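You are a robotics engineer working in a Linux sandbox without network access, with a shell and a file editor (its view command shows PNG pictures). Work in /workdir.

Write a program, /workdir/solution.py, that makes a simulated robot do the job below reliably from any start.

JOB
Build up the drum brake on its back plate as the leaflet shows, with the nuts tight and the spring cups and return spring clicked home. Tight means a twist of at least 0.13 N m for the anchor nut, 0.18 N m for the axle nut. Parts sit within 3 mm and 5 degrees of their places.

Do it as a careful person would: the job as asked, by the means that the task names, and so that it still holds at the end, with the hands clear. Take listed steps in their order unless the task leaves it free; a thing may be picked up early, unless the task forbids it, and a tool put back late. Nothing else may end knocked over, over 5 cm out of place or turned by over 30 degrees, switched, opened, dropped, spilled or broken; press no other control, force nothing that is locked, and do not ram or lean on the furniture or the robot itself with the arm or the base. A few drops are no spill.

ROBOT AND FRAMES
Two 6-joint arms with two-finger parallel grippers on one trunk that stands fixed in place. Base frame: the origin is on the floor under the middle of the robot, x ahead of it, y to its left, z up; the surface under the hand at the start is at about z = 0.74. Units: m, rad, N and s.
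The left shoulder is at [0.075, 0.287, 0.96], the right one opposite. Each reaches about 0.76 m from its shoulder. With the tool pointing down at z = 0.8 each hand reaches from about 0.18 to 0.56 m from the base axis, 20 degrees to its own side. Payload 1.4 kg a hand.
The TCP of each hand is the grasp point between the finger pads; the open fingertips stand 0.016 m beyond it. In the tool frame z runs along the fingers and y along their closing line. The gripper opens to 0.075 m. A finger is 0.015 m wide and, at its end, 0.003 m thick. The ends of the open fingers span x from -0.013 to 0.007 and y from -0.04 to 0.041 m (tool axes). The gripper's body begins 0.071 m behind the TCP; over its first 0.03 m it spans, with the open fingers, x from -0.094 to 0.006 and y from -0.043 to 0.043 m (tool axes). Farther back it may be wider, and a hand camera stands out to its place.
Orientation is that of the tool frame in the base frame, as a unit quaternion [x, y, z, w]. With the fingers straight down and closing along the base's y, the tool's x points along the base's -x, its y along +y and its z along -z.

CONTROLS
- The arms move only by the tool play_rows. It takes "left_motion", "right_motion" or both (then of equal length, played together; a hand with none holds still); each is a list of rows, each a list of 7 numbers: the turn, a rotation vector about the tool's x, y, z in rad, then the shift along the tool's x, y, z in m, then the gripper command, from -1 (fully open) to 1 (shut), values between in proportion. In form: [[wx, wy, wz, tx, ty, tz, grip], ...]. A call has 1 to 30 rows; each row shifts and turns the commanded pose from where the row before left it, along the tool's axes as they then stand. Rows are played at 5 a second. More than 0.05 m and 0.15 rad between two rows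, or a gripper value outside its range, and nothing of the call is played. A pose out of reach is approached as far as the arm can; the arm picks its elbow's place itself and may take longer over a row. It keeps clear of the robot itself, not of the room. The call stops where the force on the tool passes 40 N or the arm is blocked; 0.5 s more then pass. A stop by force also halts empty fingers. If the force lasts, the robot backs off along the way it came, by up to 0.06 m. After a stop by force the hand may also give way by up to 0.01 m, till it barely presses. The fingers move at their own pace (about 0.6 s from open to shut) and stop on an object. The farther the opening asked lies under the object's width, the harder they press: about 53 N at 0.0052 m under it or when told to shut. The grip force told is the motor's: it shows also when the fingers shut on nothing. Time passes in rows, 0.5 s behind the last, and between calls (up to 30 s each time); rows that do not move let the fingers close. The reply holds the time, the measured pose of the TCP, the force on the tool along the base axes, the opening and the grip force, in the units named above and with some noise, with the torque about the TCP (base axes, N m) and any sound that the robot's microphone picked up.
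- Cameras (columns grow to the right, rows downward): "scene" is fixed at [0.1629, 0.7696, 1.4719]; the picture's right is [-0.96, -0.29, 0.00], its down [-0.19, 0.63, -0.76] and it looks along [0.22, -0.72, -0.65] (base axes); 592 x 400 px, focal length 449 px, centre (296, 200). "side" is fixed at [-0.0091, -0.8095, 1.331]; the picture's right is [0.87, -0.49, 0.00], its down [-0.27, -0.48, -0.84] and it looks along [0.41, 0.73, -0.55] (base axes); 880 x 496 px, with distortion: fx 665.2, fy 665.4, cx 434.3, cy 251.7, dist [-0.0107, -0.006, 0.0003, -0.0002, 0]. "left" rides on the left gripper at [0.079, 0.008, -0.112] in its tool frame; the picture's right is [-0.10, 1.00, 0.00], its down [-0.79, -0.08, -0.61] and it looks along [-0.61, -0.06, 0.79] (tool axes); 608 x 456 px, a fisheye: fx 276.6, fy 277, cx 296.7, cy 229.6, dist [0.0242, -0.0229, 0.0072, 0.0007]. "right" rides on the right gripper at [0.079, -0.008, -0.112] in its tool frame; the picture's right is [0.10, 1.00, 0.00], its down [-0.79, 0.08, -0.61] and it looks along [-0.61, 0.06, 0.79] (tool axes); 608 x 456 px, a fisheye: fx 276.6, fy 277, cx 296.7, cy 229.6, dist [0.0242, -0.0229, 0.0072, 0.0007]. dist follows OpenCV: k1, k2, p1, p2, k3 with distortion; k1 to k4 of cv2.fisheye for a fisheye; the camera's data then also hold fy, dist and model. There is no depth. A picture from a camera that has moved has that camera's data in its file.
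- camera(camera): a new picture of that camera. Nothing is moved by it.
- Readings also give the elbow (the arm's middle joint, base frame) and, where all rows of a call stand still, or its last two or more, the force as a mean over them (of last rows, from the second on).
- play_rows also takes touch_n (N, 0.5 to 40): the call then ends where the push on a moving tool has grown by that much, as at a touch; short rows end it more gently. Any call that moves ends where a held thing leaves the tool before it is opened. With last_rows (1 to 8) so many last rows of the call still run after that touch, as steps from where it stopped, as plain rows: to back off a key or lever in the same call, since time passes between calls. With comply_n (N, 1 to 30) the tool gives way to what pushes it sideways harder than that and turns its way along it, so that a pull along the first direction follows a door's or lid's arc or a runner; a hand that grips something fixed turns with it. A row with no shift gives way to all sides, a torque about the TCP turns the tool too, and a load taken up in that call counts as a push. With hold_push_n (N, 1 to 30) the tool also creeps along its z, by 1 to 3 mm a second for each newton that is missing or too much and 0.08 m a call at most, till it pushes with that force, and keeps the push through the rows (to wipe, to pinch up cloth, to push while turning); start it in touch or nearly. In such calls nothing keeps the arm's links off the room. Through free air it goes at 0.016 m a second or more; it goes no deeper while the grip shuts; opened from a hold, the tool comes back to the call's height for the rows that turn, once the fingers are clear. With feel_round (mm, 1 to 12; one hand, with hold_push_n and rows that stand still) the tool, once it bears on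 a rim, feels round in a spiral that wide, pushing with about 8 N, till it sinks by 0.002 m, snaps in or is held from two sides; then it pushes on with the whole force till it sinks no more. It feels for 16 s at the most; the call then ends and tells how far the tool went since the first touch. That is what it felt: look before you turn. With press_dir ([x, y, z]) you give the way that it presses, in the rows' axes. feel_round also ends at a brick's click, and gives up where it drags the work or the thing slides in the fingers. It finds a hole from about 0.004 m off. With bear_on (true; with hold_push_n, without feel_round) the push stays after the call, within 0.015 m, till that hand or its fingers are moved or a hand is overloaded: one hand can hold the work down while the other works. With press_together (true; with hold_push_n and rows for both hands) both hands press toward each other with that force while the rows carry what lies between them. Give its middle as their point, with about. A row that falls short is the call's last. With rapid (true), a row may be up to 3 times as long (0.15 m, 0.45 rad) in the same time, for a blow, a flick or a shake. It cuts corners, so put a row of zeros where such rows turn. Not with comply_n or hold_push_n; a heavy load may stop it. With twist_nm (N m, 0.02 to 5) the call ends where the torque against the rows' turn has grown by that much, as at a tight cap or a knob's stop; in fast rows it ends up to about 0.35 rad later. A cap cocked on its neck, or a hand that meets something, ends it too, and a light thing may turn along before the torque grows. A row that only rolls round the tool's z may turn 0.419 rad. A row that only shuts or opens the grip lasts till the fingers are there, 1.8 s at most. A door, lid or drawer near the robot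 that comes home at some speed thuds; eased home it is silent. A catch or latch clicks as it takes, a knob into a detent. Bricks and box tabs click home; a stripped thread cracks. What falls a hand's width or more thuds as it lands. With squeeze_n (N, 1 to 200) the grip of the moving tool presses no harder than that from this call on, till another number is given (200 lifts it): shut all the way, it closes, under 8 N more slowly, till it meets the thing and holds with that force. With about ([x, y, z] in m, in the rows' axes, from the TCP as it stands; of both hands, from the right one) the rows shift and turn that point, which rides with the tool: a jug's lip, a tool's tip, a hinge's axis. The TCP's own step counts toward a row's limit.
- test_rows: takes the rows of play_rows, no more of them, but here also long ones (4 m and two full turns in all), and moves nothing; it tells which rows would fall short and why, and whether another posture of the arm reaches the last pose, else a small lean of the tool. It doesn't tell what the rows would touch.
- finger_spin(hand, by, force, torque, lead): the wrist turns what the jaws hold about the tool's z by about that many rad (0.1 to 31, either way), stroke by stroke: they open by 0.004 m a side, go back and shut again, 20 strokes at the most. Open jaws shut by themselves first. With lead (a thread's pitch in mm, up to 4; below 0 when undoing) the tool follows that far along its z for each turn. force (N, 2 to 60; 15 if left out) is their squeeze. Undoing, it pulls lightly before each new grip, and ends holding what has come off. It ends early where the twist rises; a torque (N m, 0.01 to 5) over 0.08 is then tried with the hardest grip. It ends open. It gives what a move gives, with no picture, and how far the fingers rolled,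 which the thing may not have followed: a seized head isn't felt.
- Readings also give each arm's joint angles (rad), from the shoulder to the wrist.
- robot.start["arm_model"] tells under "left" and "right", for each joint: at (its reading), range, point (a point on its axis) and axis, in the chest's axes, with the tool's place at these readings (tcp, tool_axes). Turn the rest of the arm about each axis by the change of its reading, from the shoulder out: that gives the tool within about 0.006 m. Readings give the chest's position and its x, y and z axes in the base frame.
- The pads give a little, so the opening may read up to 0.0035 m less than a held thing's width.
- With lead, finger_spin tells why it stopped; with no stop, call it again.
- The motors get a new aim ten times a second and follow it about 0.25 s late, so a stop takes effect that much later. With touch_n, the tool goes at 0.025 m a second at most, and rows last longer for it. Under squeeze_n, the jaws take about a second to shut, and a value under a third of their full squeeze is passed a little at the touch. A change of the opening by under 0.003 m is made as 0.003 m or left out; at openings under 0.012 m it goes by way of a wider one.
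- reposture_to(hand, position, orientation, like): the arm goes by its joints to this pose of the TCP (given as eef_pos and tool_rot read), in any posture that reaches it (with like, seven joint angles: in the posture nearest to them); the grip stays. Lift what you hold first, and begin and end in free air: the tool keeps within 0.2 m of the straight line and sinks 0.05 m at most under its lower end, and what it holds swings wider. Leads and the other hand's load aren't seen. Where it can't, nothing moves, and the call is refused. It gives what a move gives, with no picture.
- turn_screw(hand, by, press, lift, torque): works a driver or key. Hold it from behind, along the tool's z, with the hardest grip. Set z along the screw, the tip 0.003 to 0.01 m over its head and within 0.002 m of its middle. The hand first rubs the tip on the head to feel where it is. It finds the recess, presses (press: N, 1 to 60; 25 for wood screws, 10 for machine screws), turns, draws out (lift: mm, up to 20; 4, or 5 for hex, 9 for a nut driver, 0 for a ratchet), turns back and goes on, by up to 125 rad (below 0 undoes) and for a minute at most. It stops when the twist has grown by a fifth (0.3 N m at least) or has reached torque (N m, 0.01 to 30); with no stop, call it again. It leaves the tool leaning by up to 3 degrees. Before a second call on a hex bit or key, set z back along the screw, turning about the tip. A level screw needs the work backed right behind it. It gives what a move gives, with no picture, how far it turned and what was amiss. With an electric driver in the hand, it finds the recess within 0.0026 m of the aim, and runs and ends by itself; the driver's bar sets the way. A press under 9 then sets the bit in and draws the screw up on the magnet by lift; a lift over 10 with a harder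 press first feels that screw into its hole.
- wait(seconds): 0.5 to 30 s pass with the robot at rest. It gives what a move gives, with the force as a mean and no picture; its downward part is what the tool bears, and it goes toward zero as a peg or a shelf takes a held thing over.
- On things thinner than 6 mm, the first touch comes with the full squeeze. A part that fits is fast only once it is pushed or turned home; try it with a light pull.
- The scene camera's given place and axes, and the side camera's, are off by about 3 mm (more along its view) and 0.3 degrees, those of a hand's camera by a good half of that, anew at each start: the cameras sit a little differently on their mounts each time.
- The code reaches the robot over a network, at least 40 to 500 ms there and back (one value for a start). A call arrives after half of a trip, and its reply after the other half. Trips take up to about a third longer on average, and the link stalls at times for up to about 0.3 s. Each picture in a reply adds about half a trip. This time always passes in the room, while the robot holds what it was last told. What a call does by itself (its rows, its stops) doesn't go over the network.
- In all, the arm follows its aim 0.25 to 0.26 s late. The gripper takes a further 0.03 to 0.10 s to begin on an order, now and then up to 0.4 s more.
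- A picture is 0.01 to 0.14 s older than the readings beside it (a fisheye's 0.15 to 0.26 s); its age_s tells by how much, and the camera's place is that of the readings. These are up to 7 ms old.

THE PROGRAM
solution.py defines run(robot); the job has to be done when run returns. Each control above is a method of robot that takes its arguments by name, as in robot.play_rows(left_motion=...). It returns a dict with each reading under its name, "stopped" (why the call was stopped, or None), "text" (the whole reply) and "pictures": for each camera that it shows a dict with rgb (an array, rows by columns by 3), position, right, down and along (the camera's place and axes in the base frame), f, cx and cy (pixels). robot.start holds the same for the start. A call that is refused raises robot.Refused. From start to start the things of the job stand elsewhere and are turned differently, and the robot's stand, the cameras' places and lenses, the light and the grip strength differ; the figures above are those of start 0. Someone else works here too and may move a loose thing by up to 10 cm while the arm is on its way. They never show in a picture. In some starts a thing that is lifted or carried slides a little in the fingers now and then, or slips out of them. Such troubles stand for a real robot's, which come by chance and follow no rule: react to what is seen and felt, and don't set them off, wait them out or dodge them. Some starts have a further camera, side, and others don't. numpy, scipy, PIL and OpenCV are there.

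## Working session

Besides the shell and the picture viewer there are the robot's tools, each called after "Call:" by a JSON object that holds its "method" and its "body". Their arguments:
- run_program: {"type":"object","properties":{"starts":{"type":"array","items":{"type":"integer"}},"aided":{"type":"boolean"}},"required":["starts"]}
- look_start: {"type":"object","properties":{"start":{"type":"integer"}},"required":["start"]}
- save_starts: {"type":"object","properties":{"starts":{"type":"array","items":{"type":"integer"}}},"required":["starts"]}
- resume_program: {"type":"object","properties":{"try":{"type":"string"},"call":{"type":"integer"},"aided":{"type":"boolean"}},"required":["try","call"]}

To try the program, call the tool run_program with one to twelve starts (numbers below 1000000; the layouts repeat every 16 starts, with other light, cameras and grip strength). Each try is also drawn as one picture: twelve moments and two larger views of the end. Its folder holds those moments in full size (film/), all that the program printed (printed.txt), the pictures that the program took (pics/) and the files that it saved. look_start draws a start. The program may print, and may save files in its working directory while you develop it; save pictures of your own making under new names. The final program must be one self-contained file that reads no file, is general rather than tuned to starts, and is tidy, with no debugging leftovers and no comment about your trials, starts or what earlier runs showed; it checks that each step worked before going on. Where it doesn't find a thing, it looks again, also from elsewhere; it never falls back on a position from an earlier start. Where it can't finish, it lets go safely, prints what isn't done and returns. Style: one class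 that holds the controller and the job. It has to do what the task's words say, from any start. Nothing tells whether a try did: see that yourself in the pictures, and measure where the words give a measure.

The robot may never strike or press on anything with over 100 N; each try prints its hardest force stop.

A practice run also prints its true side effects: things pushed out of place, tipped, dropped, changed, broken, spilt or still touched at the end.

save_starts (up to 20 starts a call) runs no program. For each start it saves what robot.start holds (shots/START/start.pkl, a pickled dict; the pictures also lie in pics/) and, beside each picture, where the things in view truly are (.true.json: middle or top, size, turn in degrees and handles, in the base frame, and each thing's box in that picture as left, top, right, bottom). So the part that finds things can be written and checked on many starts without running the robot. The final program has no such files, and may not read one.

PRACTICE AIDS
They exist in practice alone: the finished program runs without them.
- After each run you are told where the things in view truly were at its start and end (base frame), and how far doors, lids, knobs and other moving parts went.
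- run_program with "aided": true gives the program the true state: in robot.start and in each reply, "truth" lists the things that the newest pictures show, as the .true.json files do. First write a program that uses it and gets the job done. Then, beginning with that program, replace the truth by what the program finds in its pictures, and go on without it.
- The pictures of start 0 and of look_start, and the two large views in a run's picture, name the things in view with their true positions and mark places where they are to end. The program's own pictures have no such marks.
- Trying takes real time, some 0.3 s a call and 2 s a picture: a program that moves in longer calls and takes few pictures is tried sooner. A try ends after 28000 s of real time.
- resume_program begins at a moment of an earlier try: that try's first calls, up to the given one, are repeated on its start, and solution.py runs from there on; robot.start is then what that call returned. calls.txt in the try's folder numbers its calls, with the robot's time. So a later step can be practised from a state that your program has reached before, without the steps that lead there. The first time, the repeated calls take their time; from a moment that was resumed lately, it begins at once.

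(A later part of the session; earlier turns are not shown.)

```bash
cd /workdir; cat src/90_job* src/87_cam*
```

```text
    # ------------------------------------------------------------------ the job

    def place(self, kind, spot, levels, drops, lean=10, play=0, on=None, yaw=0, foot=(0, 0, 0), ways=()):
        """Where a part belongs, on the plate or on another part; lengths in mm, angles in degrees.

        It meets its pins at the levels over that place, and is let go between the two drops. Its foot is swept on
        with the lean, along any way or one of those given, and then has that much more play than a close fit."""
        base = next((part for part in self.mounted if part.kind == on), self.plate)
        return Record(kind=kind, pose=base.pose @ self.frame(np.multiply(spot, MM), (0, 0, yaw * DEG)), levels=np.multiply(levels, MM),
                      drops=np.arange(drops[0], drops[1] + 1, 2) * MM, lean=lean * DEG, play=play * MM, foot=np.multiply(foot, MM),
                      ways=list(ways))

    def places(self):
        """The places of the parts, in the leaflet's order."""
        shoes = dict(zip(SIDES, ("left shoe", "right shoe")))
        anchor, steady, roller = ({side: np.multiply(pin, (1, side)) for side in SIDES} for pin in (ANCHOR_PIN, STEADY_PIN, ROLLER_PIN))
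        yield from (self.place("anchor bush", (*anchor[side], 0), [36], (0, 16)) for side in SIDES)
        yield self.place("cam bush", (*CAM_HOLE, -12.6), [12.6], (0, 6), -8)
        yield from (self.place(shoes[side], (0, 0, 0), [25], (0, 0), 9, 2, foot=(*steady[side], 15), ways=[-side * Y]) for side in SIDES)
        yield self.place("camshaft", (*CAM_HOLE, -15.5), [24], (0, 12), -9, 2, yaw=90)
        yield from (self.place("roller", (*roller[side], 19), [12.5], (0, 8), 10, 4, shoes[side]) for side in SIDES)
        yield self.place("link", (ANCHOR_PIN[0], 0, 19), [17], (0, 10), 10, 1, ways=[X, -X])
        yield from (self.place("anchor nut", (*anchor[side], 24), [12], (7, 7)) for side in SIDES)
        yield from (self.place("steady spring", (*steady[side], 19), [21], (0, 10), 6, 5) for side in SIDES)
        yield from (self.place("cup", (*steady[side], 33.5), [6.5], (0, 0), 0) for side in SIDES)
        yield self.place("return spring", (SPRING_POST[0], 0, 19 + RING_WIRE - RING_RISE), [9.5], (0, 0), 8, 4, ways=[X, -X])
        yield self.place("hub", (0, 0, 26), [70, 48], (0, 4), 6, 5)
        yield self.place("washer", (0, 0, 78), [18], (0, 8), 10, 1)
        yield self.place("axle nut", (0, 0, 82.2), [13.8], (8, 8))

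    def sight_placed(self, views, place):
        """The part as views show it at its place, or caught higher up on its pin."""
        tilt, yaw = 0.02 if place.kind in ("left shoe", "right shoe", "link") else 0.005, 0.06 if KINDS[place.kind].order else 0
        fits, others = [], self.obstacles()
        for rise, snapping in [(0, True)] + [(rise, False) for rise in np.arange(0, place.levels[0] + 1e-6, 4 * MM)]:
            fit = self.body(place.kind, self.frame(UP * rise) @ place.pose)
            if snapping:
                self.snap(fit, views[-1], 2 * MM + place.play, (X, Y, 0.1 * Z))
            self.refine(fit, views, 0.8 * MM + place.play / 4, 1.5 * MM, tilt, yaw, (3, 2, 1.2, 0.8), others)
            fits.append((fit.score - 0.04 * snapping - 0.06 * (rise > 0 and "nut" not in place.kind), fit))
        part = max(fits, key=lambda entry: entry[0])[1]
        gap = self.twist(self.inverse(place.pose) @ part.pose)
        self.note("check", part.kind, np.array([f[0] for f in fits]), gap[:3] / MM, gap[3:] / DEG)  #dev
        return part

    def sits(self, part, place):
        """Whether a part is seen in its place; a nut, whether it is on its pin; a clip, whether it was heard to snap home."""
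        if place.kind in CLIPS:
            return self.snapped
        gap = self.twist(self.inverse(place.pose) @ part.pose)
        highest = place.levels[0] if "nut" in place.kind else 3 * MM
        turned = np.linalg.norm(gap[3:] * [1, 1, KINDS[place.kind].order == 1])
        return part.score > 0.12 and np.linalg.norm(gap[:2]) < 3 * MM + place.play and -3.5 * MM < gap[2] < highest and turned < 3.5 * DEG

    def check(self, hand, place):
        """Looks at a place, in doubt from two more sides; gives the part as it is seen there."""
        self.tag = "check " + place.kind  #dev
        views = [self.locate(hand)]
        part = self.sight_placed(views, place)
        if not self.sits(part, place):
            self.open_to(hand, 0.0)
            for side in SIDES:
                if self.approach(hand, self.body(place.kind, place.pose), side):
                    views.append(self.locate(hand))
            part = self.sight_placed(views, place)
        self.tr(self.middle(self.body(place.kind, place.pose)))  #dev
        return part

    def bring(self, place):
        """Gets the part for a place into a hand, in a grip from which it can be mounted; gives that hand."""
        shunned = []
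        for _ in range(10):
            part = self.fetch(place, shunned)
            if part is None:
                return None
            pick, stage = self.best_plan(part, place)
            self.note("plan", part.kind, pick and (pick.hand.name, round(float(pick.strain), 2), round(self.tilt(pick.pose) / DEG)), stage is not None)  #dev
            doubts = [other for other in self.loose if not other.seen and np.linalg.norm(self.middle(other) - self.middle(part)) < 0.1]
            if pick is None and doubts:
                self.inspect(min(doubts, key=lambda other: other.score))
            elif pick is None:
                shunned.append(part)
            elif self.take(part, pick):
                if stage is None:
                    return pick.hand
                self.set_down(pick.hand, stage)
        return None

    def bed_in(self, hand, place):
        """Stirs a shoe until its eye has dropped over the bush, centres a steady spring, and eases the push off any part but a clip."""
        if place.kind == "steady spring":
            self.centre(hand, place)
        for _ in range(3 if "shoe" in place.kind else 0):
            if self.holding(hand):
                self.stir(hand, place, 0.0)
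            if not self.holding(hand) or self.offset(hand, place)[2] < 2.5 * MM:
                break
        if place.kind not in CLIPS:
            self.relax(hand)

    def secure(self, part, place):
        """Tightens a nut that sits on its pin, and lists a part that sits as mounted; tells whether it is."""
        if "nut" in place.kind and not self.screw(part, place):
            return False
        self.mounted.append(part if "shoe" in place.kind or "nut" in place.kind else self.body(place.kind, place.pose))
        return True

    def mount(self, place):
        """Gets a part onto its place and fastens it, anew where that fails; tells whether it sits there."""
        self.site, self.spent = place, []
        for _ in range(6):
            hand = self.bring(place)
            if hand is None:
                return False
            on = self.put_on(hand, place)
            self.note("PUT", on)  #dev
            if on:
                self.bed_in(hand, place)
            elif self.holding(hand):
                self.put_aside(hand)
                continue
            left = self.body(place.kind, place.pose) if self.holding(hand) else self.loose.pop()
            self.let_go(hand)
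            if np.linalg.norm((self.middle(left) - self.carry(place.pose, left.shape.centre))[:2]) < 0.03:
                part = self.check(hand, place)
                if not self.sits(part, place):
                    left = part if part.score > 0.2 and part.kind != "return spring" else left
                elif self.secure(part, place):
                    return True
                elif not part.gone:
                    return False
            self.note("NOT SEATED")  #dev
            self.list_loose(left)
            left.seen = left.score > 0.2
        return False

    def build(self):
        """Mounts the parts in their order, as far as that succeeds."""
        views = self.get_bearings()
        self.find_boards(views, self.edge_maps(views))
        self.take_stock(views, LARGE)
        del views
        for place in self.places():
            if not self.mount(place):
                return
            if place.kind in ROUND_THE_CAM:
                self.cam_square = self.square_cam()
            self.done += 1

    def clear_hands(self):
        """Sets down whatever is still held, and takes both hands away from the work."""
        for hand in self.hands:
            if self.holding(hand):
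                self.put_aside(hand)
        for hand in sorted(self.hands, key=lambda hand: self.tool_pose(hand)[2, 3]):
            self.park(hand)

    def work_through(self):
        """Does the job, leaves the hands clear and says what isn't done."""
        for stage in (self.build, self.clear_hands):
            try:
                stage()
            except self.robot.Refused as refusal:
                print("A move was refused:", refusal)
                self.take_reply(self.reply, self.hands)
        undone = [place.kind for place in self.places()][self.done:] + ["camshaft set square"] * (not self.cam_square)
        print("Not done: " + ", ".join(undone) if undone else "The brake is built up.")

    # ------------------------------------------------------------------ keeping the camshaft square

    def sight_cam(self, cam, views):
        """Fits the mounted camshaft's turn to views; gives by how much it stands askew, or None where they don't show it."""
        fits = [self.body(cam.kind, cam.pose @ self.frame(turn=UP * turn * DEG)) for turn in range(-50, 51, 10) if views]
        for fit, reaches in product(fits, ((3, 2), (1.2, 0.8))):
            self.refine(fit, views, 0.6 * MM, 0.6 * MM, 0, 0.15, reaches, self.obstacles(cam))
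        fit = max(fits, key=lambda fit: fit.score, default=None)
        self.last_fit = fit  #dev
        if fit is None or fit.score < 0.18:
            return None
        cam.pose = self.frame(cam.pose[:3, 3], fit.pose[:3, :3])
        self.note("cam", fit.score, fit.amount, (self.heading(cam.pose) - self.heading(self.plate.pose)) / DEG % 180 - 90, (fit.pose - cam.pose)[:3, 3] / MM)  #dev
        return (self.heading(cam.pose) - self.heading(self.plate.pose)) % np.pi - np.pi / 2

    def turn_cam(self, cam, askew):
        """Grips the camshaft lightly by its head and turns it back, as far as there is room and reach for that."""
        axis, others, options = self.frame(cam.pose[:3, 3]), self.obstacles(cam), []
        turns = axis @ self.frames(np.zeros(3), self.spin(2, -askew * np.linspace(0, 1, 9))) @ self.inverse(axis)
        for pick in self.picks(cam, NUDGES, CAM_PINCHES)[:40]:
            strains = self.strain(pick.hand, turns @ pick.pose, pick.opening, others)
            options.append((pick.strain + np.minimum(strains, 6).mean(), pick, turns[np.isfinite(np.cumsum(strains))]))
        if options:
            _, pick, turns = min(options, key=lambda option: option[0])
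            hand = pick.hand
            self.note("turn cam", hand.name, pick.strain, pick.width / MM, self.tilt(pick.pose) / DEG, len(turns))  #dev
            self.hover(pick)
            self.locate(hand)
            self.settle(hand, pick.pose, 1.6 * MM, self.led(hand, self.line(hand, pick.pose)))
            if self.shut(hand, pick.width, SPANNER_SQUEEZE):
                rows = self.aim_for(hand, self.solve(hand, turns @ self.tool_pose(hand)))
                self.work(hand, np.vstack([np.repeat(rows, 2, 0), np.tile(rows[-1], (8, 1))]), 1.1)
                self.relax(hand)
                cam.pose = turns[-1] @ cam.pose
            self.let_go(hand)

    def square_cam(self):
        """Looks whether the camshaft stands square, and turns it back where it has been nudged; tells whether it does now."""
        cam, self.spent = next(part for part in self.mounted if part.kind == "camshaft"), []
        self.tag = "square cam"  #dev
        for tries_left in range(5, -1, -1):
            hand = self.nearer_hand(cam)
            self.park(self.other(hand))
            self.open_to(hand, FULL_OPENING)
            askew = self.sight_cam(cam, [self.locate(hand) for side in SIDES if self.approach(hand, cam, side)])
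            self.tr(self.middle(cam), 0.01)  #dev
            if askew is None or abs(askew) < (2.2 if tries_left > 2 else 3) * DEG or not tries_left:
                return askew is not None and abs(askew) < 5 * DEG
            self.turn_cam(cam, askew)
```

```bash
cd /workdir; cat src/80_handle* src/05_class*
```

```text
    # ------------------------------------------------------------------ taking and leaving parts

    def line(self, hand, pose, step=4 * MM):
        """Rows of true joint angles along a straight way from where the tool is to a pose."""
        start = self.tool_pose(hand)
        turn = self.twist(self.inverse(start) @ pose)[3:]
        count = int(max(np.linalg.norm((pose - start)[:3, 3]) / step, np.linalg.norm(turn) / 0.06)) + 1
        shares = np.linspace(0, 1, count + 1)[1:, None]
        return self.solve(hand, self.frames(start[:3, 3] + shares * (pose - start)[:3, 3],
                                            start[:3, :3] @ Rotation.from_rotvec(shares * turn).as_matrix()))

    def rise(self, hand, height):
        """Lifts the hand straight up, at first slowly."""
        rows = self.spaced(hand, self.raised(hand, self.tool_pose(hand), height), 0.08)
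        self.glide((hand, np.vstack([rows[:4], rows[4::3], rows[-1:]])))

    def shut(self, hand, width, squeeze=200):
        """Closes the fingers gently on something of that width; tells whether they hold it."""
        if hand.opening > width + 8 * MM:
            self.set_opening(hand, width + 4 * MM)
        self.set_opening(hand, 0, squeeze_n=squeeze)
        self.note("shut", hand.name, width / MM, hand.width / MM, self.reply[hand.name + "_finger_force"])  #dev
        return -4 * MM < hand.width - width < 2 * MM

    def resight(self, part, view):
        """Corrects a loose part's pose by a picture from just above; tells whether it still lies there."""
        fit = self.home_in(part, view, 0.01, 1.3 * MM, 0.005, self.obstacles(part))
        self.note("resight", part.kind, fit.score, (fit.pose - part.pose)[:3, 3] / MM)  #dev
        self.last_fit = fit  #dev
        there = fit.score > 0.15 and np.linalg.norm(self.middle(fit) - self.middle(part)) < 0.012
        part.pose = fit.pose if there else part.pose
        return there

    def hover(self, pick):
        """Brings the open fingers over a pick."""
        self.spent.append(pick.pose)
        self.park(self.other(pick.hand))
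        self.open_to(pick.hand, pick.opening)
        self.travel(pick.hand, self.frame(UP * 0.026) @ pick.pose)

    def take(self, part, pick):
        """Looks at a part once more, grips it and lifts it; tells whether the hand has it."""
        hand, part.seen = pick.hand, False
        again = any(np.linalg.norm((pose - pick.pose)[:3, 3]) < 0.015 for pose in self.spent)
        self.tag = "take " + part.kind  #dev
        self.hover(pick)
        view = self.look(hand)
        if not self.resight(part, view) and not again and self.clearest([view], part, 1):
            return False
        pose = part.pose @ self.inverse(pick.grip)
        self.settle(hand, pose, 2 * MM, self.led(hand, self.line(hand, pose)))
        if self.shut(hand, pick.width):
            self.loose = [other for other in self.loose if other is not part]
            hand.held, hand.hold, hand.grip = part, hand.width, pick.grip.copy()
            hand.grip[[0, 2], 3] = (self.inverse(self.tool_pose(hand)) @ part.pose)[[0, 2], 3]
            hand.grasp = hand.grip
        else:
            self.set_opening(hand, pick.opening)
        self.rise(hand, 0.04)
        return self.holding(hand)

    def holding(self, hand):
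        """Whether the hand still has its part; one that is gone is listed where it may have fallen."""
        if hand.held and hand.width < hand.hold - 3.5 * MM:
            self.note("LOST", hand.held.kind, hand.width / MM)  #dev
            self.list_loose(self.grounded(self.body(hand.held.kind, self.tool_pose(hand) @ hand.grip)))
            hand.held = None
        return hand.held is not None

    def list_loose(self, part):
        part.seen, part.odds = False, {part.kind: 1.0}
        self.loose.append(part)

    def sight_held(self, hand, view):
        """Fits the held part's place in the fingers to a view; it may have slid or swung between the pads."""
        tool, others = view.pose @ self.inverse(hand.mount), self.obstacles()[:1]
        if hand.held.kind == "return spring":
            return self.sight_held_spring(hand, view, tool)
        pivot, fits = tool @ self.frame(PAD), []
        spread = np.array([2 * MM, 0.5 * MM, 2 * MM, 0.7 * DEG, 1.5 * DEG, 0.7 * DEG])
        for swing in (None, 0, -7, 7, -15, 15):
            body = self.body(hand.held.kind, pivot @ self.frame(turn=Y * (swing or 0) * DEG) @ self.frame(-PAD) @ hand.grasp)
            if swing is not None:
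                self.snap(body, view, 0.008, tool[:3, [0, 2]].T * [[0.8], [1]])
            found = self.fit([body], [view], pivot, spread, (4, 3, 2, 1.2, 0.8), others)
            fits.append((found.score - (0 if swing is None else 0.05 + 0.003 * abs(swing)), found, self.inverse(tool) @ body.pose))
        merit, found, start = max(fits, key=lambda entry: entry[0])
        self.note("held", hand.held.kind, np.array([f[0] for f in fits]), np.r_[found.state[:3] / MM, found.state[3:] / DEG])  #dev
        if merit > 0.15:
            hand.grasp, hand.grip = start, self.inverse(tool) @ found.move @ tool @ start

    def sight_held_spring(self, hand, view, tool):
        body = self.body(hand.held.kind, tool @ hand.grasp)
        pivot, spread = self.frame(self.carry(tool, PAD), body.pose[:3, :3]), (0.7 * MM, 2 * MM, 1.5 * MM, 0.025, 0.06, 0.02)
        match = self.align(self.close_up_of(view, body, 0.01, ()), body, spread, pivot, (6, 4, 3, 2, 1.5, 1.2))
        self.note("held spring", match, self.twist(self.inverse(tool @ hand.grasp) @ body.pose) * [1e3, 1e3, 1e3, 57, 57, 57])  #dev
        if match > 0.78:
            hand.grip = self.inverse(tool) @ body.pose

    def locate(self, hand):
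        """Takes a picture and makes the arm's model agree with the plate in it; follows the plate if it has slid."""
        view = self.look(hand)
        held = [self.body(hand.held.kind, self.tool_pose(hand) @ hand.grip)] if hand.held else []
        sighting = self.sight_plate(view, 6, held) or self.sight_plate(view, 40, held, least=0.25)
        if sighting:
            self.repose(view)
            x, y, _, _, _, yaw = self.twist(self.inverse(self.plate.pose) @ view.pose @ self.inverse(sighting.camera))
            self.note("located", sighting.score, np.array([x / MM, y / MM, yaw / DEG]))  #dev
            if np.hypot(x, y) > 12 * MM or abs(yaw) > 3 * DEG:
                self.note("PLATE MOVED")  #dev
                move = self.plate.pose @ self.frame((x, y, 0), UP * yaw) @ self.inverse(self.plate.pose)
                for body in (self.plate, self.site, *self.mounted):
                    body.pose = move @ body.pose
            view.pose = self.plate.pose @ sighting.camera
            hand.local = hand.local + self.solve(hand, view.pose @ self.inverse(hand.mount)) - self.true_joints(hand)
        return view

    def let_go(self, hand):
        """Opens the fingers as wide as there is room for, and draws the hand up."""
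        joints, others = self.true_joints(hand)[None], self.obstacles()
        rooms = {}
        for spare in np.array([16, 12, 8, 5]) * MM:
            room, fingers = self.gaps(hand, joints + self.solve(hand, self.frame(UP * 2 * MM) @ self.tool_pose(hand)) - joints[0],
                                      hand.width + spare, others, limit=0.003, alone=True)
            rooms[spare] = room[0, fingers].min() + 0.1 * spare
        self.set_opening(hand, hand.width + max(rooms, key=rooms.get))
        hand.held = None
        self.rise(hand, 0.045)

    def set_down(self, hand, pose):
        """Stands the held part on what is under a pose and lists it as loose again."""
        kind = hand.held.kind
        place = Record(kind=kind, pose=pose, foot=self.shapes[kind].centre)
        self.tag = "set down " + kind  #dev
        self.travel(hand, self.over(hand, place, UP * 0.015))
        if self.holding(hand):
            self.sight_held(hand, self.look(hand))
            self.settle(hand, self.over(hand, place, UP * 5 * MM))
            self.work(hand, [self.pushing(hand, place, UP * z * MM, push=-UP * (z < 0)) for z in (4, 3, 2, 1, 0, -1, -1.5, -1.5, -1.5)])
            self.relax(hand)
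        if self.holding(hand):
            self.let_go(hand)
            part = self.body(kind, pose)
            self.list_loose(self.settled(part, self.resting(kind, pose[:3, :3])[0]))

    def put_aside(self, hand):
        """Sets down what the hand holds: where there is room, or else where it was taken."""
        part = hand.held
        pick = Record(hand=hand, pose=self.frame(turn=DOWN), grip=hand.grip, width=hand.width, strain=0)
        self.set_down(hand, next((seat for _, seat, _ in self.set_downs(part, [pick], self.site)), part.pose))

    # ------------------------------------------------------------------ fitting parts by feel

    def over(self, hand, place, shift, turn=(0, 0, 0)):
        """The tool's pose with the held part shifted from its place, and turned about its foot."""
        foot = self.carry(place.pose, place.foot)
        return self.frame(foot + shift, turn) @ self.frame(-foot) @ place.pose @ self.inverse(hand.grip)

    def offset(self, hand, place):
        """How far the held part's foot is from its place."""
        return self.carry(self.tool_pose(hand) @ hand.grip, place.foot) - self.carry(place.pose, place.foot)

    def pushing(self, hand, place, shift, turn=(0, 0, 0), push=(0, 0, 0)):
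        """The command at which the part, shifted and turned from its place, pushes with a force at its foot."""
        joints = self.aim_for(hand, self.solve(hand, self.over(hand, place, shift, turn)))
        return joints + self.strain_for(hand, joints, self.carry(hand.grip, place.foot), np.asarray(push, float))

    def work(self, hand, rows, dither=1.15, **options):
        """Plays commands in touch with the work, with a dither that keeps the joints from sticking."""
        return self.play((hand, self.shaken(np.array(rows), dither, dither)), **options)

    def relax(self, hand):
        """Takes the push off the hand, where it is."""
        self.play((hand, np.linspace(hand.command, hand.joints, 4)[1:]))

    def line_up(self, hand, place):
        """Brings the held part just over its place, by sight; tells whether it has got there."""
        stops = self.stops
        self.travel(hand, self.forward(hand, self.raised(hand, self.over(hand, place, UP * (place.levels[0] + 0.012)), 0.01)[-1]))
        for last in (False, True):
            if self.holding(hand) and self.stops < stops + 2:
                self.sight_held(hand, self.locate(hand))
                self.note("offset", (self.offset(hand, place) - UP * place.levels[0]) / MM)  #dev
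                if not last:
                    self.settle(hand, self.over(hand, place, UP * (place.levels[0] + 6 * MM)))
        return self.holding(hand) and self.stops < stops + 2

    def sweeps(self, hand, place, level):
        """The ways in which there is room and reach to sweep the leaning part onto its place, the best first."""
        if not place.lean:
            return []
        ahead = self.over(hand, place, UP * level)[:3, 0] * [-1, -1, 0] * np.sign(place.lean)
        ahead /= np.linalg.norm(ahead)
        ways = place.ways or [ahead, -ahead, np.cross(UP, ahead), np.cross(ahead, UP)]
        poses = [self.over(hand, place, UP * level - way * 4 * MM, np.cross(way, UP) * place.lean) for way in ways]
        strains = self.strain(hand, np.array(poses), hand.width, self.obstacles()) + 0.15 * np.arange(len(ways))
        return [ways[index] for index in np.argsort(strains)[:np.isfinite(strains).sum()]]

    def peck(self, hand, place, mouth):
        """Sets the part straight down on a pin's top or a hole's mouth, whose chamfer may lead it in."""
        self.settle(hand, self.over(hand, place, mouth + UP * 4 * MM), 1.6 * MM)
        self.work(hand, [self.pushing(hand, place, mouth + UP * z * MM) for z in range(3, -5, -1)]
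                  + [self.pushing(hand, place, mouth - UP * 4 * MM, push=-UP * force) for force in (1, 2, 3, 3, 3, 3, 3, 3)], 1.3)
        self.note("pecked", (self.offset(hand, place) - mouth) / MM)  #dev

    def thread(self, hand, place, mouth, way):
        """Leans the part, sweeps it along a way over a pin's top or a hole's mouth until it catches, and rights it."""
        turn, start = np.cross(way, UP) * place.lean, mouth - way * 4 * MM
        self.settle(hand, self.over(hand, place, start + UP * 5 * MM, turn), 3 * MM)
        self.work(hand, [self.pushing(hand, place, start + UP * z * MM, turn) for z in (4, 3, 2, 1, 0, -1, -2, -2)]
                  + [self.pushing(hand, place, start - UP * 2 * MM, turn, -UP * 3)] * 4, 1.3)
        self.note("touched", (self.offset(hand, place) - mouth) / MM, way)  #dev
        shares = np.minimum(np.linspace(0, 1.3, 14), 1)
        self.work(hand, [self.pushing(hand, place, start + (mouth - start) * share - UP * 3 * MM, turn, way * 3 * share - UP * 4)
                         for share in shares]
                  + [self.pushing(hand, place, mouth - UP * (3 + 3 * share) * MM, turn * (1 - share), way * (3 - 3 * share ** 3) - UP * 4)
                     for share in shares], 1.1)
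        self.note("swept", (self.offset(hand, place) - mouth) / MM)  #dev

    def lower(self, hand, place, height):
        """Lets the part down along its pin to a height over its place."""
        here = self.offset(hand, place)
        heights = np.r_[np.arange(here[2], height, -2.5 * MM)[1:], np.full(5, height)]
        self.work(hand, [self.pushing(hand, place, np.r_[here[:2], z], push=-UP * 2) for z in heights], 1.3)
        self.note("lowered", self.offset(hand, place) / MM, height / MM)  #dev

    def wiggle(self, hand, place, push):
        """Pushes the part to all four sides; gives the middle of where it went and how far apart that was."""
        here, ends = self.offset(hand, place), []
        ahead = self.tool_pose(hand)[:3, 1] * [1, 1, 0]
        for way in (np.cross(ahead, UP), np.cross(UP, ahead), ahead, -ahead):
            self.work(hand, [self.pushing(hand, place, here, push=way * 2.5 * share - UP * push) for share in (0.3, 0.7, 1, 1, 1, 1)], 1.0)
            ends.append(self.offset(hand, place))
        centre, apart = np.mean(ends, axis=0), max(np.linalg.norm((ends[0] - ends[1])[:2]), np.linalg.norm((ends[2] - ends[3])[:2]))
        self.work(hand, [self.pushing(hand, place, centre, push=-UP * push)] * 4)
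        self.note("wiggled", centre / MM, apart / MM, *(np.array(ends) - centre) / MM)  #dev
        return centre, apart

    def stir(self, hand, place, height, push=4):
        """Presses the part down while it is moved round and twisted a little, so that it drops into its seat."""
        here = np.r_[self.offset(hand, place)[:2], height]
        steps = np.arange(56)
        size = np.minimum(np.minimum(steps + 1, steps[::-1]) / 8, 1)
        self.work(hand, [self.pushing(hand, place, here, UP * 3.5 * DEG * share * np.sin(step * 0.27),
                                      np.array([np.cos(step * 0.65), np.sin(step * 0.65), 0]) * 2.5 * share - UP * push)
                         for step, share in zip(steps, size)], 1.0)
        self.note("stirred", self.offset(hand, place) / MM)  #dev

    def draw_up(self, hand, place, height):
        """Draws the part back up along its pin."""
        here = self.offset(hand, place)
        self.work(hand, [self.pushing(hand, place, np.r_[here[:2], z]) for z in np.r_[np.arange(here[2], height, 2.5 * MM), height]], 1.3)

    def caught(self, hand, place, level, floor):
        """Lets the part down from a level and feels whether a pin guides it; a clip is then pressed home."""
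        if place.kind in CLIPS:
            here = self.offset(hand, place)
            return self.snapped or here[2] < level - MM and np.linalg.norm(here[:2]) < 6 * MM and self.click_home(hand, place)
        probe = max(floor, level - 12 * MM)
        self.lower(hand, place, probe)
        here = self.offset(hand, place)
        if not self.holding(hand) or here[2] > max(probe + 3.5 * MM, (probe + level) / 2) or np.linalg.norm(here[:2]) > 11 * MM:
            return False
        centre, apart = self.wiggle(hand, place, 1.5)
        place.pin = np.r_[centre[:2], floor]
        return apart < 8 * MM + place.play and np.linalg.norm(centre[:2]) < 9 * MM

    def centre(self, hand, place):
        """Holds a part that is loose on its pin in the middle of its play, just clear of its seat."""
        for _ in range(8):
            self.settle(hand, self.over(hand, place, place.pin + UP * MM), np.inf)
            self.note("centred", (self.offset(hand, place) - place.pin) / MM)  #dev
            if np.linalg.norm((self.offset(hand, place) - place.pin)[:2]) < 1.1 * MM:
                break

    def engage(self, hand, place, level, floor):
        """Gets the part onto a pin or step that it meets at a level, and down to a floor; tells whether it is on."""
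        ways, stops = self.sweeps(hand, place, level), self.stops
        for attempt, (ahead, aside, leaning) in enumerate(TRIES):
            across = self.tool_pose(hand)[:3, 1] * [1, 1, 0]
            slip = (np.cross(across, UP) * ahead + across * aside) * (level == place.levels[0])
            if leaning and ways:
                self.thread(hand, place, UP * level + slip * 4 * MM, ways[attempt % len(ways)])
            else:
                self.peck(hand, place, UP * level + slip * 2.2 * MM)
            if self.holding(hand) and self.caught(hand, place, level, floor):
                if floor < level - 12 * MM:
                    self.lower(hand, place, floor)
                return self.holding(hand)
            if self.holding(hand):
                self.draw_up(hand, place, level + 8 * MM)
            if not self.holding(hand) or self.stops > stops + 3:
                return False
            self.sight_held(hand, self.locate(hand))
        return False

    def put_on(self, hand, place):
        """Puts the held part onto its place, short of letting go; tells whether it is on."""
        self.tag = "mount " + place.kind  #dev
        self.snapped = False
        self.sight_held(hand, self.look(hand))
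        _, seat, drop = self.best_mount(hand, hand.grip, hand.width, place, self.obstacles())
        if seat is None:
            _, seat, drop = self.best_mount(hand, hand.grasp, hand.width, place, self.obstacles())
        if seat is None:
            return False
        if seat[2, 2] < 0:
            flip = self.likenesses(place.kind)[len(self.likenesses(place.kind)) // 2]
            seat, hand.grip, hand.grasp = seat @ flip, hand.grip @ flip, hand.grasp @ flip
        place.pose = seat
        self.spent.append(seat @ self.inverse(hand.grip))
        floors = [level + 6 * MM for level in place.levels[1:]] + [drop]
        return self.line_up(hand, place) and all(self.engage(hand, place, *stage) for stage in zip(place.levels, floors))
# The arm: joint limits, the dead band that friction gives each joint, and the signs of the dither that beats it.
JOINT_LOW = np.array([-2.583, -1.535, 0.46, -1.535, 0.035, -2.059])
JOINT_HIGH = np.array([3.019, 2.059, 3.054, 1.535, 3.106, 2.059])
JOINT_MIDDLE = np.array([0.3, 0.7, 1.5, 1.0, 1.57, 0.0])
JOINT_HOME = np.array([0.0, 0.38, 1.58, 1.18, 1.35, 0.0])
PLAY = np.array([0.45, 1.5, 0.9, 0.8, 0.8, 0.8]) * DEG
DITHER = np.array([0.55, 1.7, -1.25, 0.85, 0.85, 0.9]) * DEG
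STIFFNESS = np.array([80.0, 80.0, 80.0, 10.0, 10.0, 10.0])
SHOULDER = {name: np.array([0.06, -0.3 * SIDE[name], 0.96]) for name in HANDS}
# An arm's errors, their usual values and spreads: joint offsets, sag per rad and backlash; the arm's shift and tilt.
ERROR_UNITS = np.r_[np.full(18, DEG), MM, MM, MM, DEG, DEG]
ARM_MEAN = ERROR_UNITS * np.r_[np.zeros(6), 0, 0.3, -0.15, -0.4, -0.35, 0, -0.19, -0.11, -0.04, -0.06, -0.14, -0.11, -1, 0, 2, 0, -1]
ARM_SPREAD = ERROR_UNITS * np.r_[0.7, 0.8, 0.9, 5, 2.5, 4, 0.2, 0.5, 0.5, 0.4, 0.4, 0.2, np.full(6, 0.08), 2, 2, 2, 0.3, 0.6]
TRUNK = ((0.07, 0.12, 2.0), (0.168, 0.45, 0.862))
WRIST_TO_TCP = np.array([0.044, 0.0, 0.1663])
FULL_OPENING = 0.075
CAMERA_MOUNT = {"left": (0.079, 0.008, -0.1118, -0.4964, -0.5470, 1.6018),
                "right": (0.079, -0.008, -0.1118, -0.5345, -0.4838, 1.4152)}

# A finger in the tool frame, in mm: along z, the span in x and the thickness; and its two outlines as the camera sees them.
FINGER = np.array([[16, -6, 5.5, 3], [10, -10, 6.5, 3.5], [0, -17, 7, 5], [-10, -24, 8, 6.5], [-30, -38, 9, 13],
                   [-45, -52, 10, 20], [-62, -90, 11, 28]])
FINGER_LINES = (((-0.5, -0.3, 16.4), (-7.5, 0, 13.9), (-13.5, -0.5, 4.9), (-33.5, -0.4, -25.1)),
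                ((3.5, 4.7, 14.9), (6.5, 5, -0.1), (7.5, 5.6, -10.1), (8, 8.5, -20.1), (8.5, 12.2, -30.1), (9.5, 17.2, -45.1)))

# Hand stances: x, y toward the hand's own side, z, heading toward that side and tilt (degrees).
PARKED = (0.3, 0.4, 0.98, 15, 5)
DETOURS = ((0.36, 0.2, 1.0, -10, 5), (0.4, 0.05, 1.0, -30, 10), PARKED)
SURVEY = ((0.3, 0.44, 0.95, 10, 3), (0.3, 0.26, 0.95, -10, 3), (0.3, 0.07, 0.95, -25, 5), (0.43, 0.07, 0.95, -25, 18),
          (0.45, 0.25, 0.95, -20, 14), (0.45, 0.43, 0.95, 15, 16), (0.57, 0.41, 0.95, 5, 33), (0.57, 0.25, 0.95, -10, 32),
          (0.54, 0.08, 0.95, -20, 35))

# The patches of the table that a hand looks over again: x from the plate, and y toward the hand's own side.
PATCHES = ((-0.13, 0.43), (0, 0.43), (0.13, 0.43), (0.13, 0.29), (0, 0.29), (-0.13, 0.29), (-0.13, 0.15), (0, 0.15), (0.13, 0.15),
           (0.05, 0.02), (-0.13, 0.02))

TABLE_GUESS = 0.74
PLATE_HEIGHT = 0.05
BOARD_HEIGHT = 0.012
WORK_AREA = (0.17, 0.85, -0.65, 0.65)
MAP_CELL = 0.002
BLOB_FLOOR = 0.15
ROAMING = 0.13

# Places on the plate, the left shoe and the left board, in mm.
SIDES = (1, -1)
ANCHOR_PIN = (-80, 24)
STEADY_PIN = (0, 88)
ROLLER_PIN = (81.9, 22.3)
SPRING_POST = (45.5, 71.8)
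CAM_HOLE = (82, 0)
CAM_HEAD = np.array([(9.3, -21), (9.3, 7.9), (5.7, 16), (-1, 20.4)])
TABLE_EDGES = (-200, -410)
CAMSHAFT_HOLDER = (60.2, 15.3)
SPRING_BLOCKS = (-138.4, 0, 16)
COIL_RADIUS = 6.35
COIL_END = 42
RING_RISE = 4.2
RING_WIRE = 1.25
RAG_HEAP = ((0, 110), (25, 102), (50, 85), (75, 60))

# Each kind of part: how many, its colour, its order of symmetry about z (0: round), whether either end may be up,
# and the tilts (degrees, about its y) at which it lies still.
KINDS = {name: Record(count=count, colour=colour, order=order, reversible=reversible, rests=rests)
         for name, count, colour, order, reversible, rests in (
             ("anchor bush", 2, "brass", 0, True, (0, 90)),
             ("cam bush", 1, "brass", 0, False, (0, 180, 74, 86)),
             ("left shoe", 1, "grey", 1, False, (0,)),
             ("right shoe", 1, "grey", 1, False, (0,)),
             ("camshaft", 1, "grey", 2, False, (0, 180, 86)),
             ("roller", 2, "grey", 0, True, (0, 90)),
             ("link", 1, "grey", 2, True, (0,)),
             ("anchor nut", 2, "grey", 6, True, (0, 90)),
             ("steady spring", 2, "blue", 0, True, (0, 90)),
             ("cup", 2, "grey", 0, False, (0, 180, 90)),
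             ("return spring", 1, "red", 2, False, (0, 75, 180)),
             ("hub", 1, "grey", 0, False, (0,)),
             ("washer", 1, "grey", 0, True, (0,)),
             ("axle nut", 1, "brass", 6, True, (0, 90)))}
CLIPS = ("cup", "return spring")
ROUND_THE_CAM = ("camshaft", "roller", "return spring")
LARGE = ("left shoe", "right shoe", "hub", "return spring", "link", "camshaft")

# Where each kind can be pinched, in mm: the point, a direction, the width, and whether the fingers close along
# that direction or anywhere across it.
X, Y, Z = np.eye(3)
ALONG, ACROSS = True, False
FLATS = [(np.cos(angle), np.sin(angle), 0) for angle in np.arange(0, 180, 60) * DEG]
WALL = [np.array([np.cos(angle), np.sin(angle), 0]) for angle in np.array([84, 90, 96]) * DEG]
PINCHES = {
    "anchor bush": [((0, 0, 10.5), Z, 17, ACROSS), ((0, 0, 9.5), Z, 19, ALONG)],
    "cam bush": [((0, 0, 18), Z, 28, ACROSS), ((0, 0, 5), Z, 18.4, ACROSS), ((0, 0, 10.5), Z, 21, ALONG)],
    "left shoe": [(110.75 * way + 27 * Z, way, 7.5, ALONG) for way in WALL],
    "right shoe": [(-110.75 * way + 27 * Z, way, 7.5, ALONG) for way in WALL],
    "camshaft": [((0, 0, 46), X, 18.6, ALONG), ((0, 0, 44), (0.09, 0.996, 0), 40.8, ALONG), ((0, 0, 15), Z, 13, ACROSS)],
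    "roller": [((0, 0, 9), Z, 20.7, ACROSS), ((0, 0, 7), Z, 14, ALONG)],
    "link": [((0, y, z), X, 24, ALONG) for y, z in ((0, 5.5), (22, 3), (-22, 3))],
    "anchor nut": [((0, 0, 6), way, 16.8, ALONG) for way in FLATS] + [((0, 0, 4.9), Y, 19.4, ALONG), ((0, 0, 4.9), Z, 9.8, ALONG)],
    "steady spring": [((0, 0, 8), Z, 15.6, ACROSS)],
    "cup": [((0, 0, 5), Z, 18.8, ACROSS), ((0, 0, 4.6), Z, 9.2, ALONG)],
    "return spring": [((0, y, 0), Y, 12.8, ACROSS) for y in (0, 16, -16, 30, -30)],
    "hub": [((0, 0, 41), Z, 46.6, ACROSS)],
    "washer": [((0, 0, 3), Z, 36, ACROSS)],
    "axle nut": [((0, 0, 7.5), way, 24, ALONG) for way in FLATS] + [((0, 0, 6.5), Y, 27.7, ALONG), ((0, 0, 6.5), Z, 13, ALONG)]}
CAM_PINCHES = [((0, 0, 45), way, 2 * np.abs(CAM_HEAD @ way[:2]).max(), ALONG)
               for way in [(np.sin(angle), np.cos(angle), 0) for angle in np.array([-36, -24, -12, 5, 19, 33, 45, 90]) * DEG]]
PAD = np.array([0, 0, 10.5 * MM])
TILTS = np.r_[np.arange(-40, 45, 5), np.arange(45, 61, 2.5)] * DEG
# Where room is short, a pinch may be moved ahead and up by so many mm.
NUDGES = ((0, 0), (0, 2), (3, 0), (-3, 0), (0, 4), (3, 3), (-3, 3), (0, 6), (0, 8), (0, 12))
# The tries to get a part onto its pin: the steps by which the aim is moved ahead and aside, and whether the part leans.
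TRIES = ((0, 0, True), (0, 0, True), (0, 0, False), (1, 0, True), (-1, 0, True), (0, 0, True), (0, 1, False), (0, -1, False))

# The nuts are run down in a light grip, which slips before the plate would turn, and are then tried with a set torque.
THREAD_PITCH = 1.5 * MM
THREAD_LENGTH = 9 * MM
SPANNER_PLAY = 14 * MM
SPANNER_SQUEEZE = 15
PROOF_TORQUE = {"anchor nut": 0.33, "axle nut": 0.4}
CLICK_FORCES = (20, 24, 28)

EDGE_FLOOR = 2.5
GRAIN_FLOOR = 5.0
EDGE_NOISE = 0.7
# A colour's stain: the two channels whose ratio tells it from wood, where the stain begins, how soon it is full,
# and within how many mm of a part it counts as that part's.
STAINS = {"grey": (2, 0, 0.05, 0.33, 5), "blue": (2, 0, 0.3, 0.5, 5), "brass": (1, 2, 0.1, 0.35, 5), "red": (0, 1, 0.12, 0.3, 20)}
# How much a grey face stains, by the upward part of the ray that it mirrors.
SHEEN = ((-1, 0.25), (0.15, 1))


class BrakeBuilder:
    """Controller and job: sees the parts, plans the grips and builds up the brake."""

    def __init__(self, robot):
        self.robot = robot
        self.hands = [self.make_hand(name) for name in HANDS]
        self.snapped, self.cam_square = False, True
        self.take_reply(robot.start)
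        self.shapes = self.make_shapes()
        self.plate = Record(kind="plate", shape=self.shapes["plate"], pose=self.frame((0.5, 0, TABLE_GUESS + PLATE_HEIGHT)))
        self.plate_guess = self.plate.pose[:3, 3].copy()
        self.surroundings = self.body("surroundings", self.plate.pose)
        self.site, self.spent, self.stops, self.done = None, [], 0, 0
        self.boards, self.loose, self.mounted, self.sightings = [], [], [], []
```

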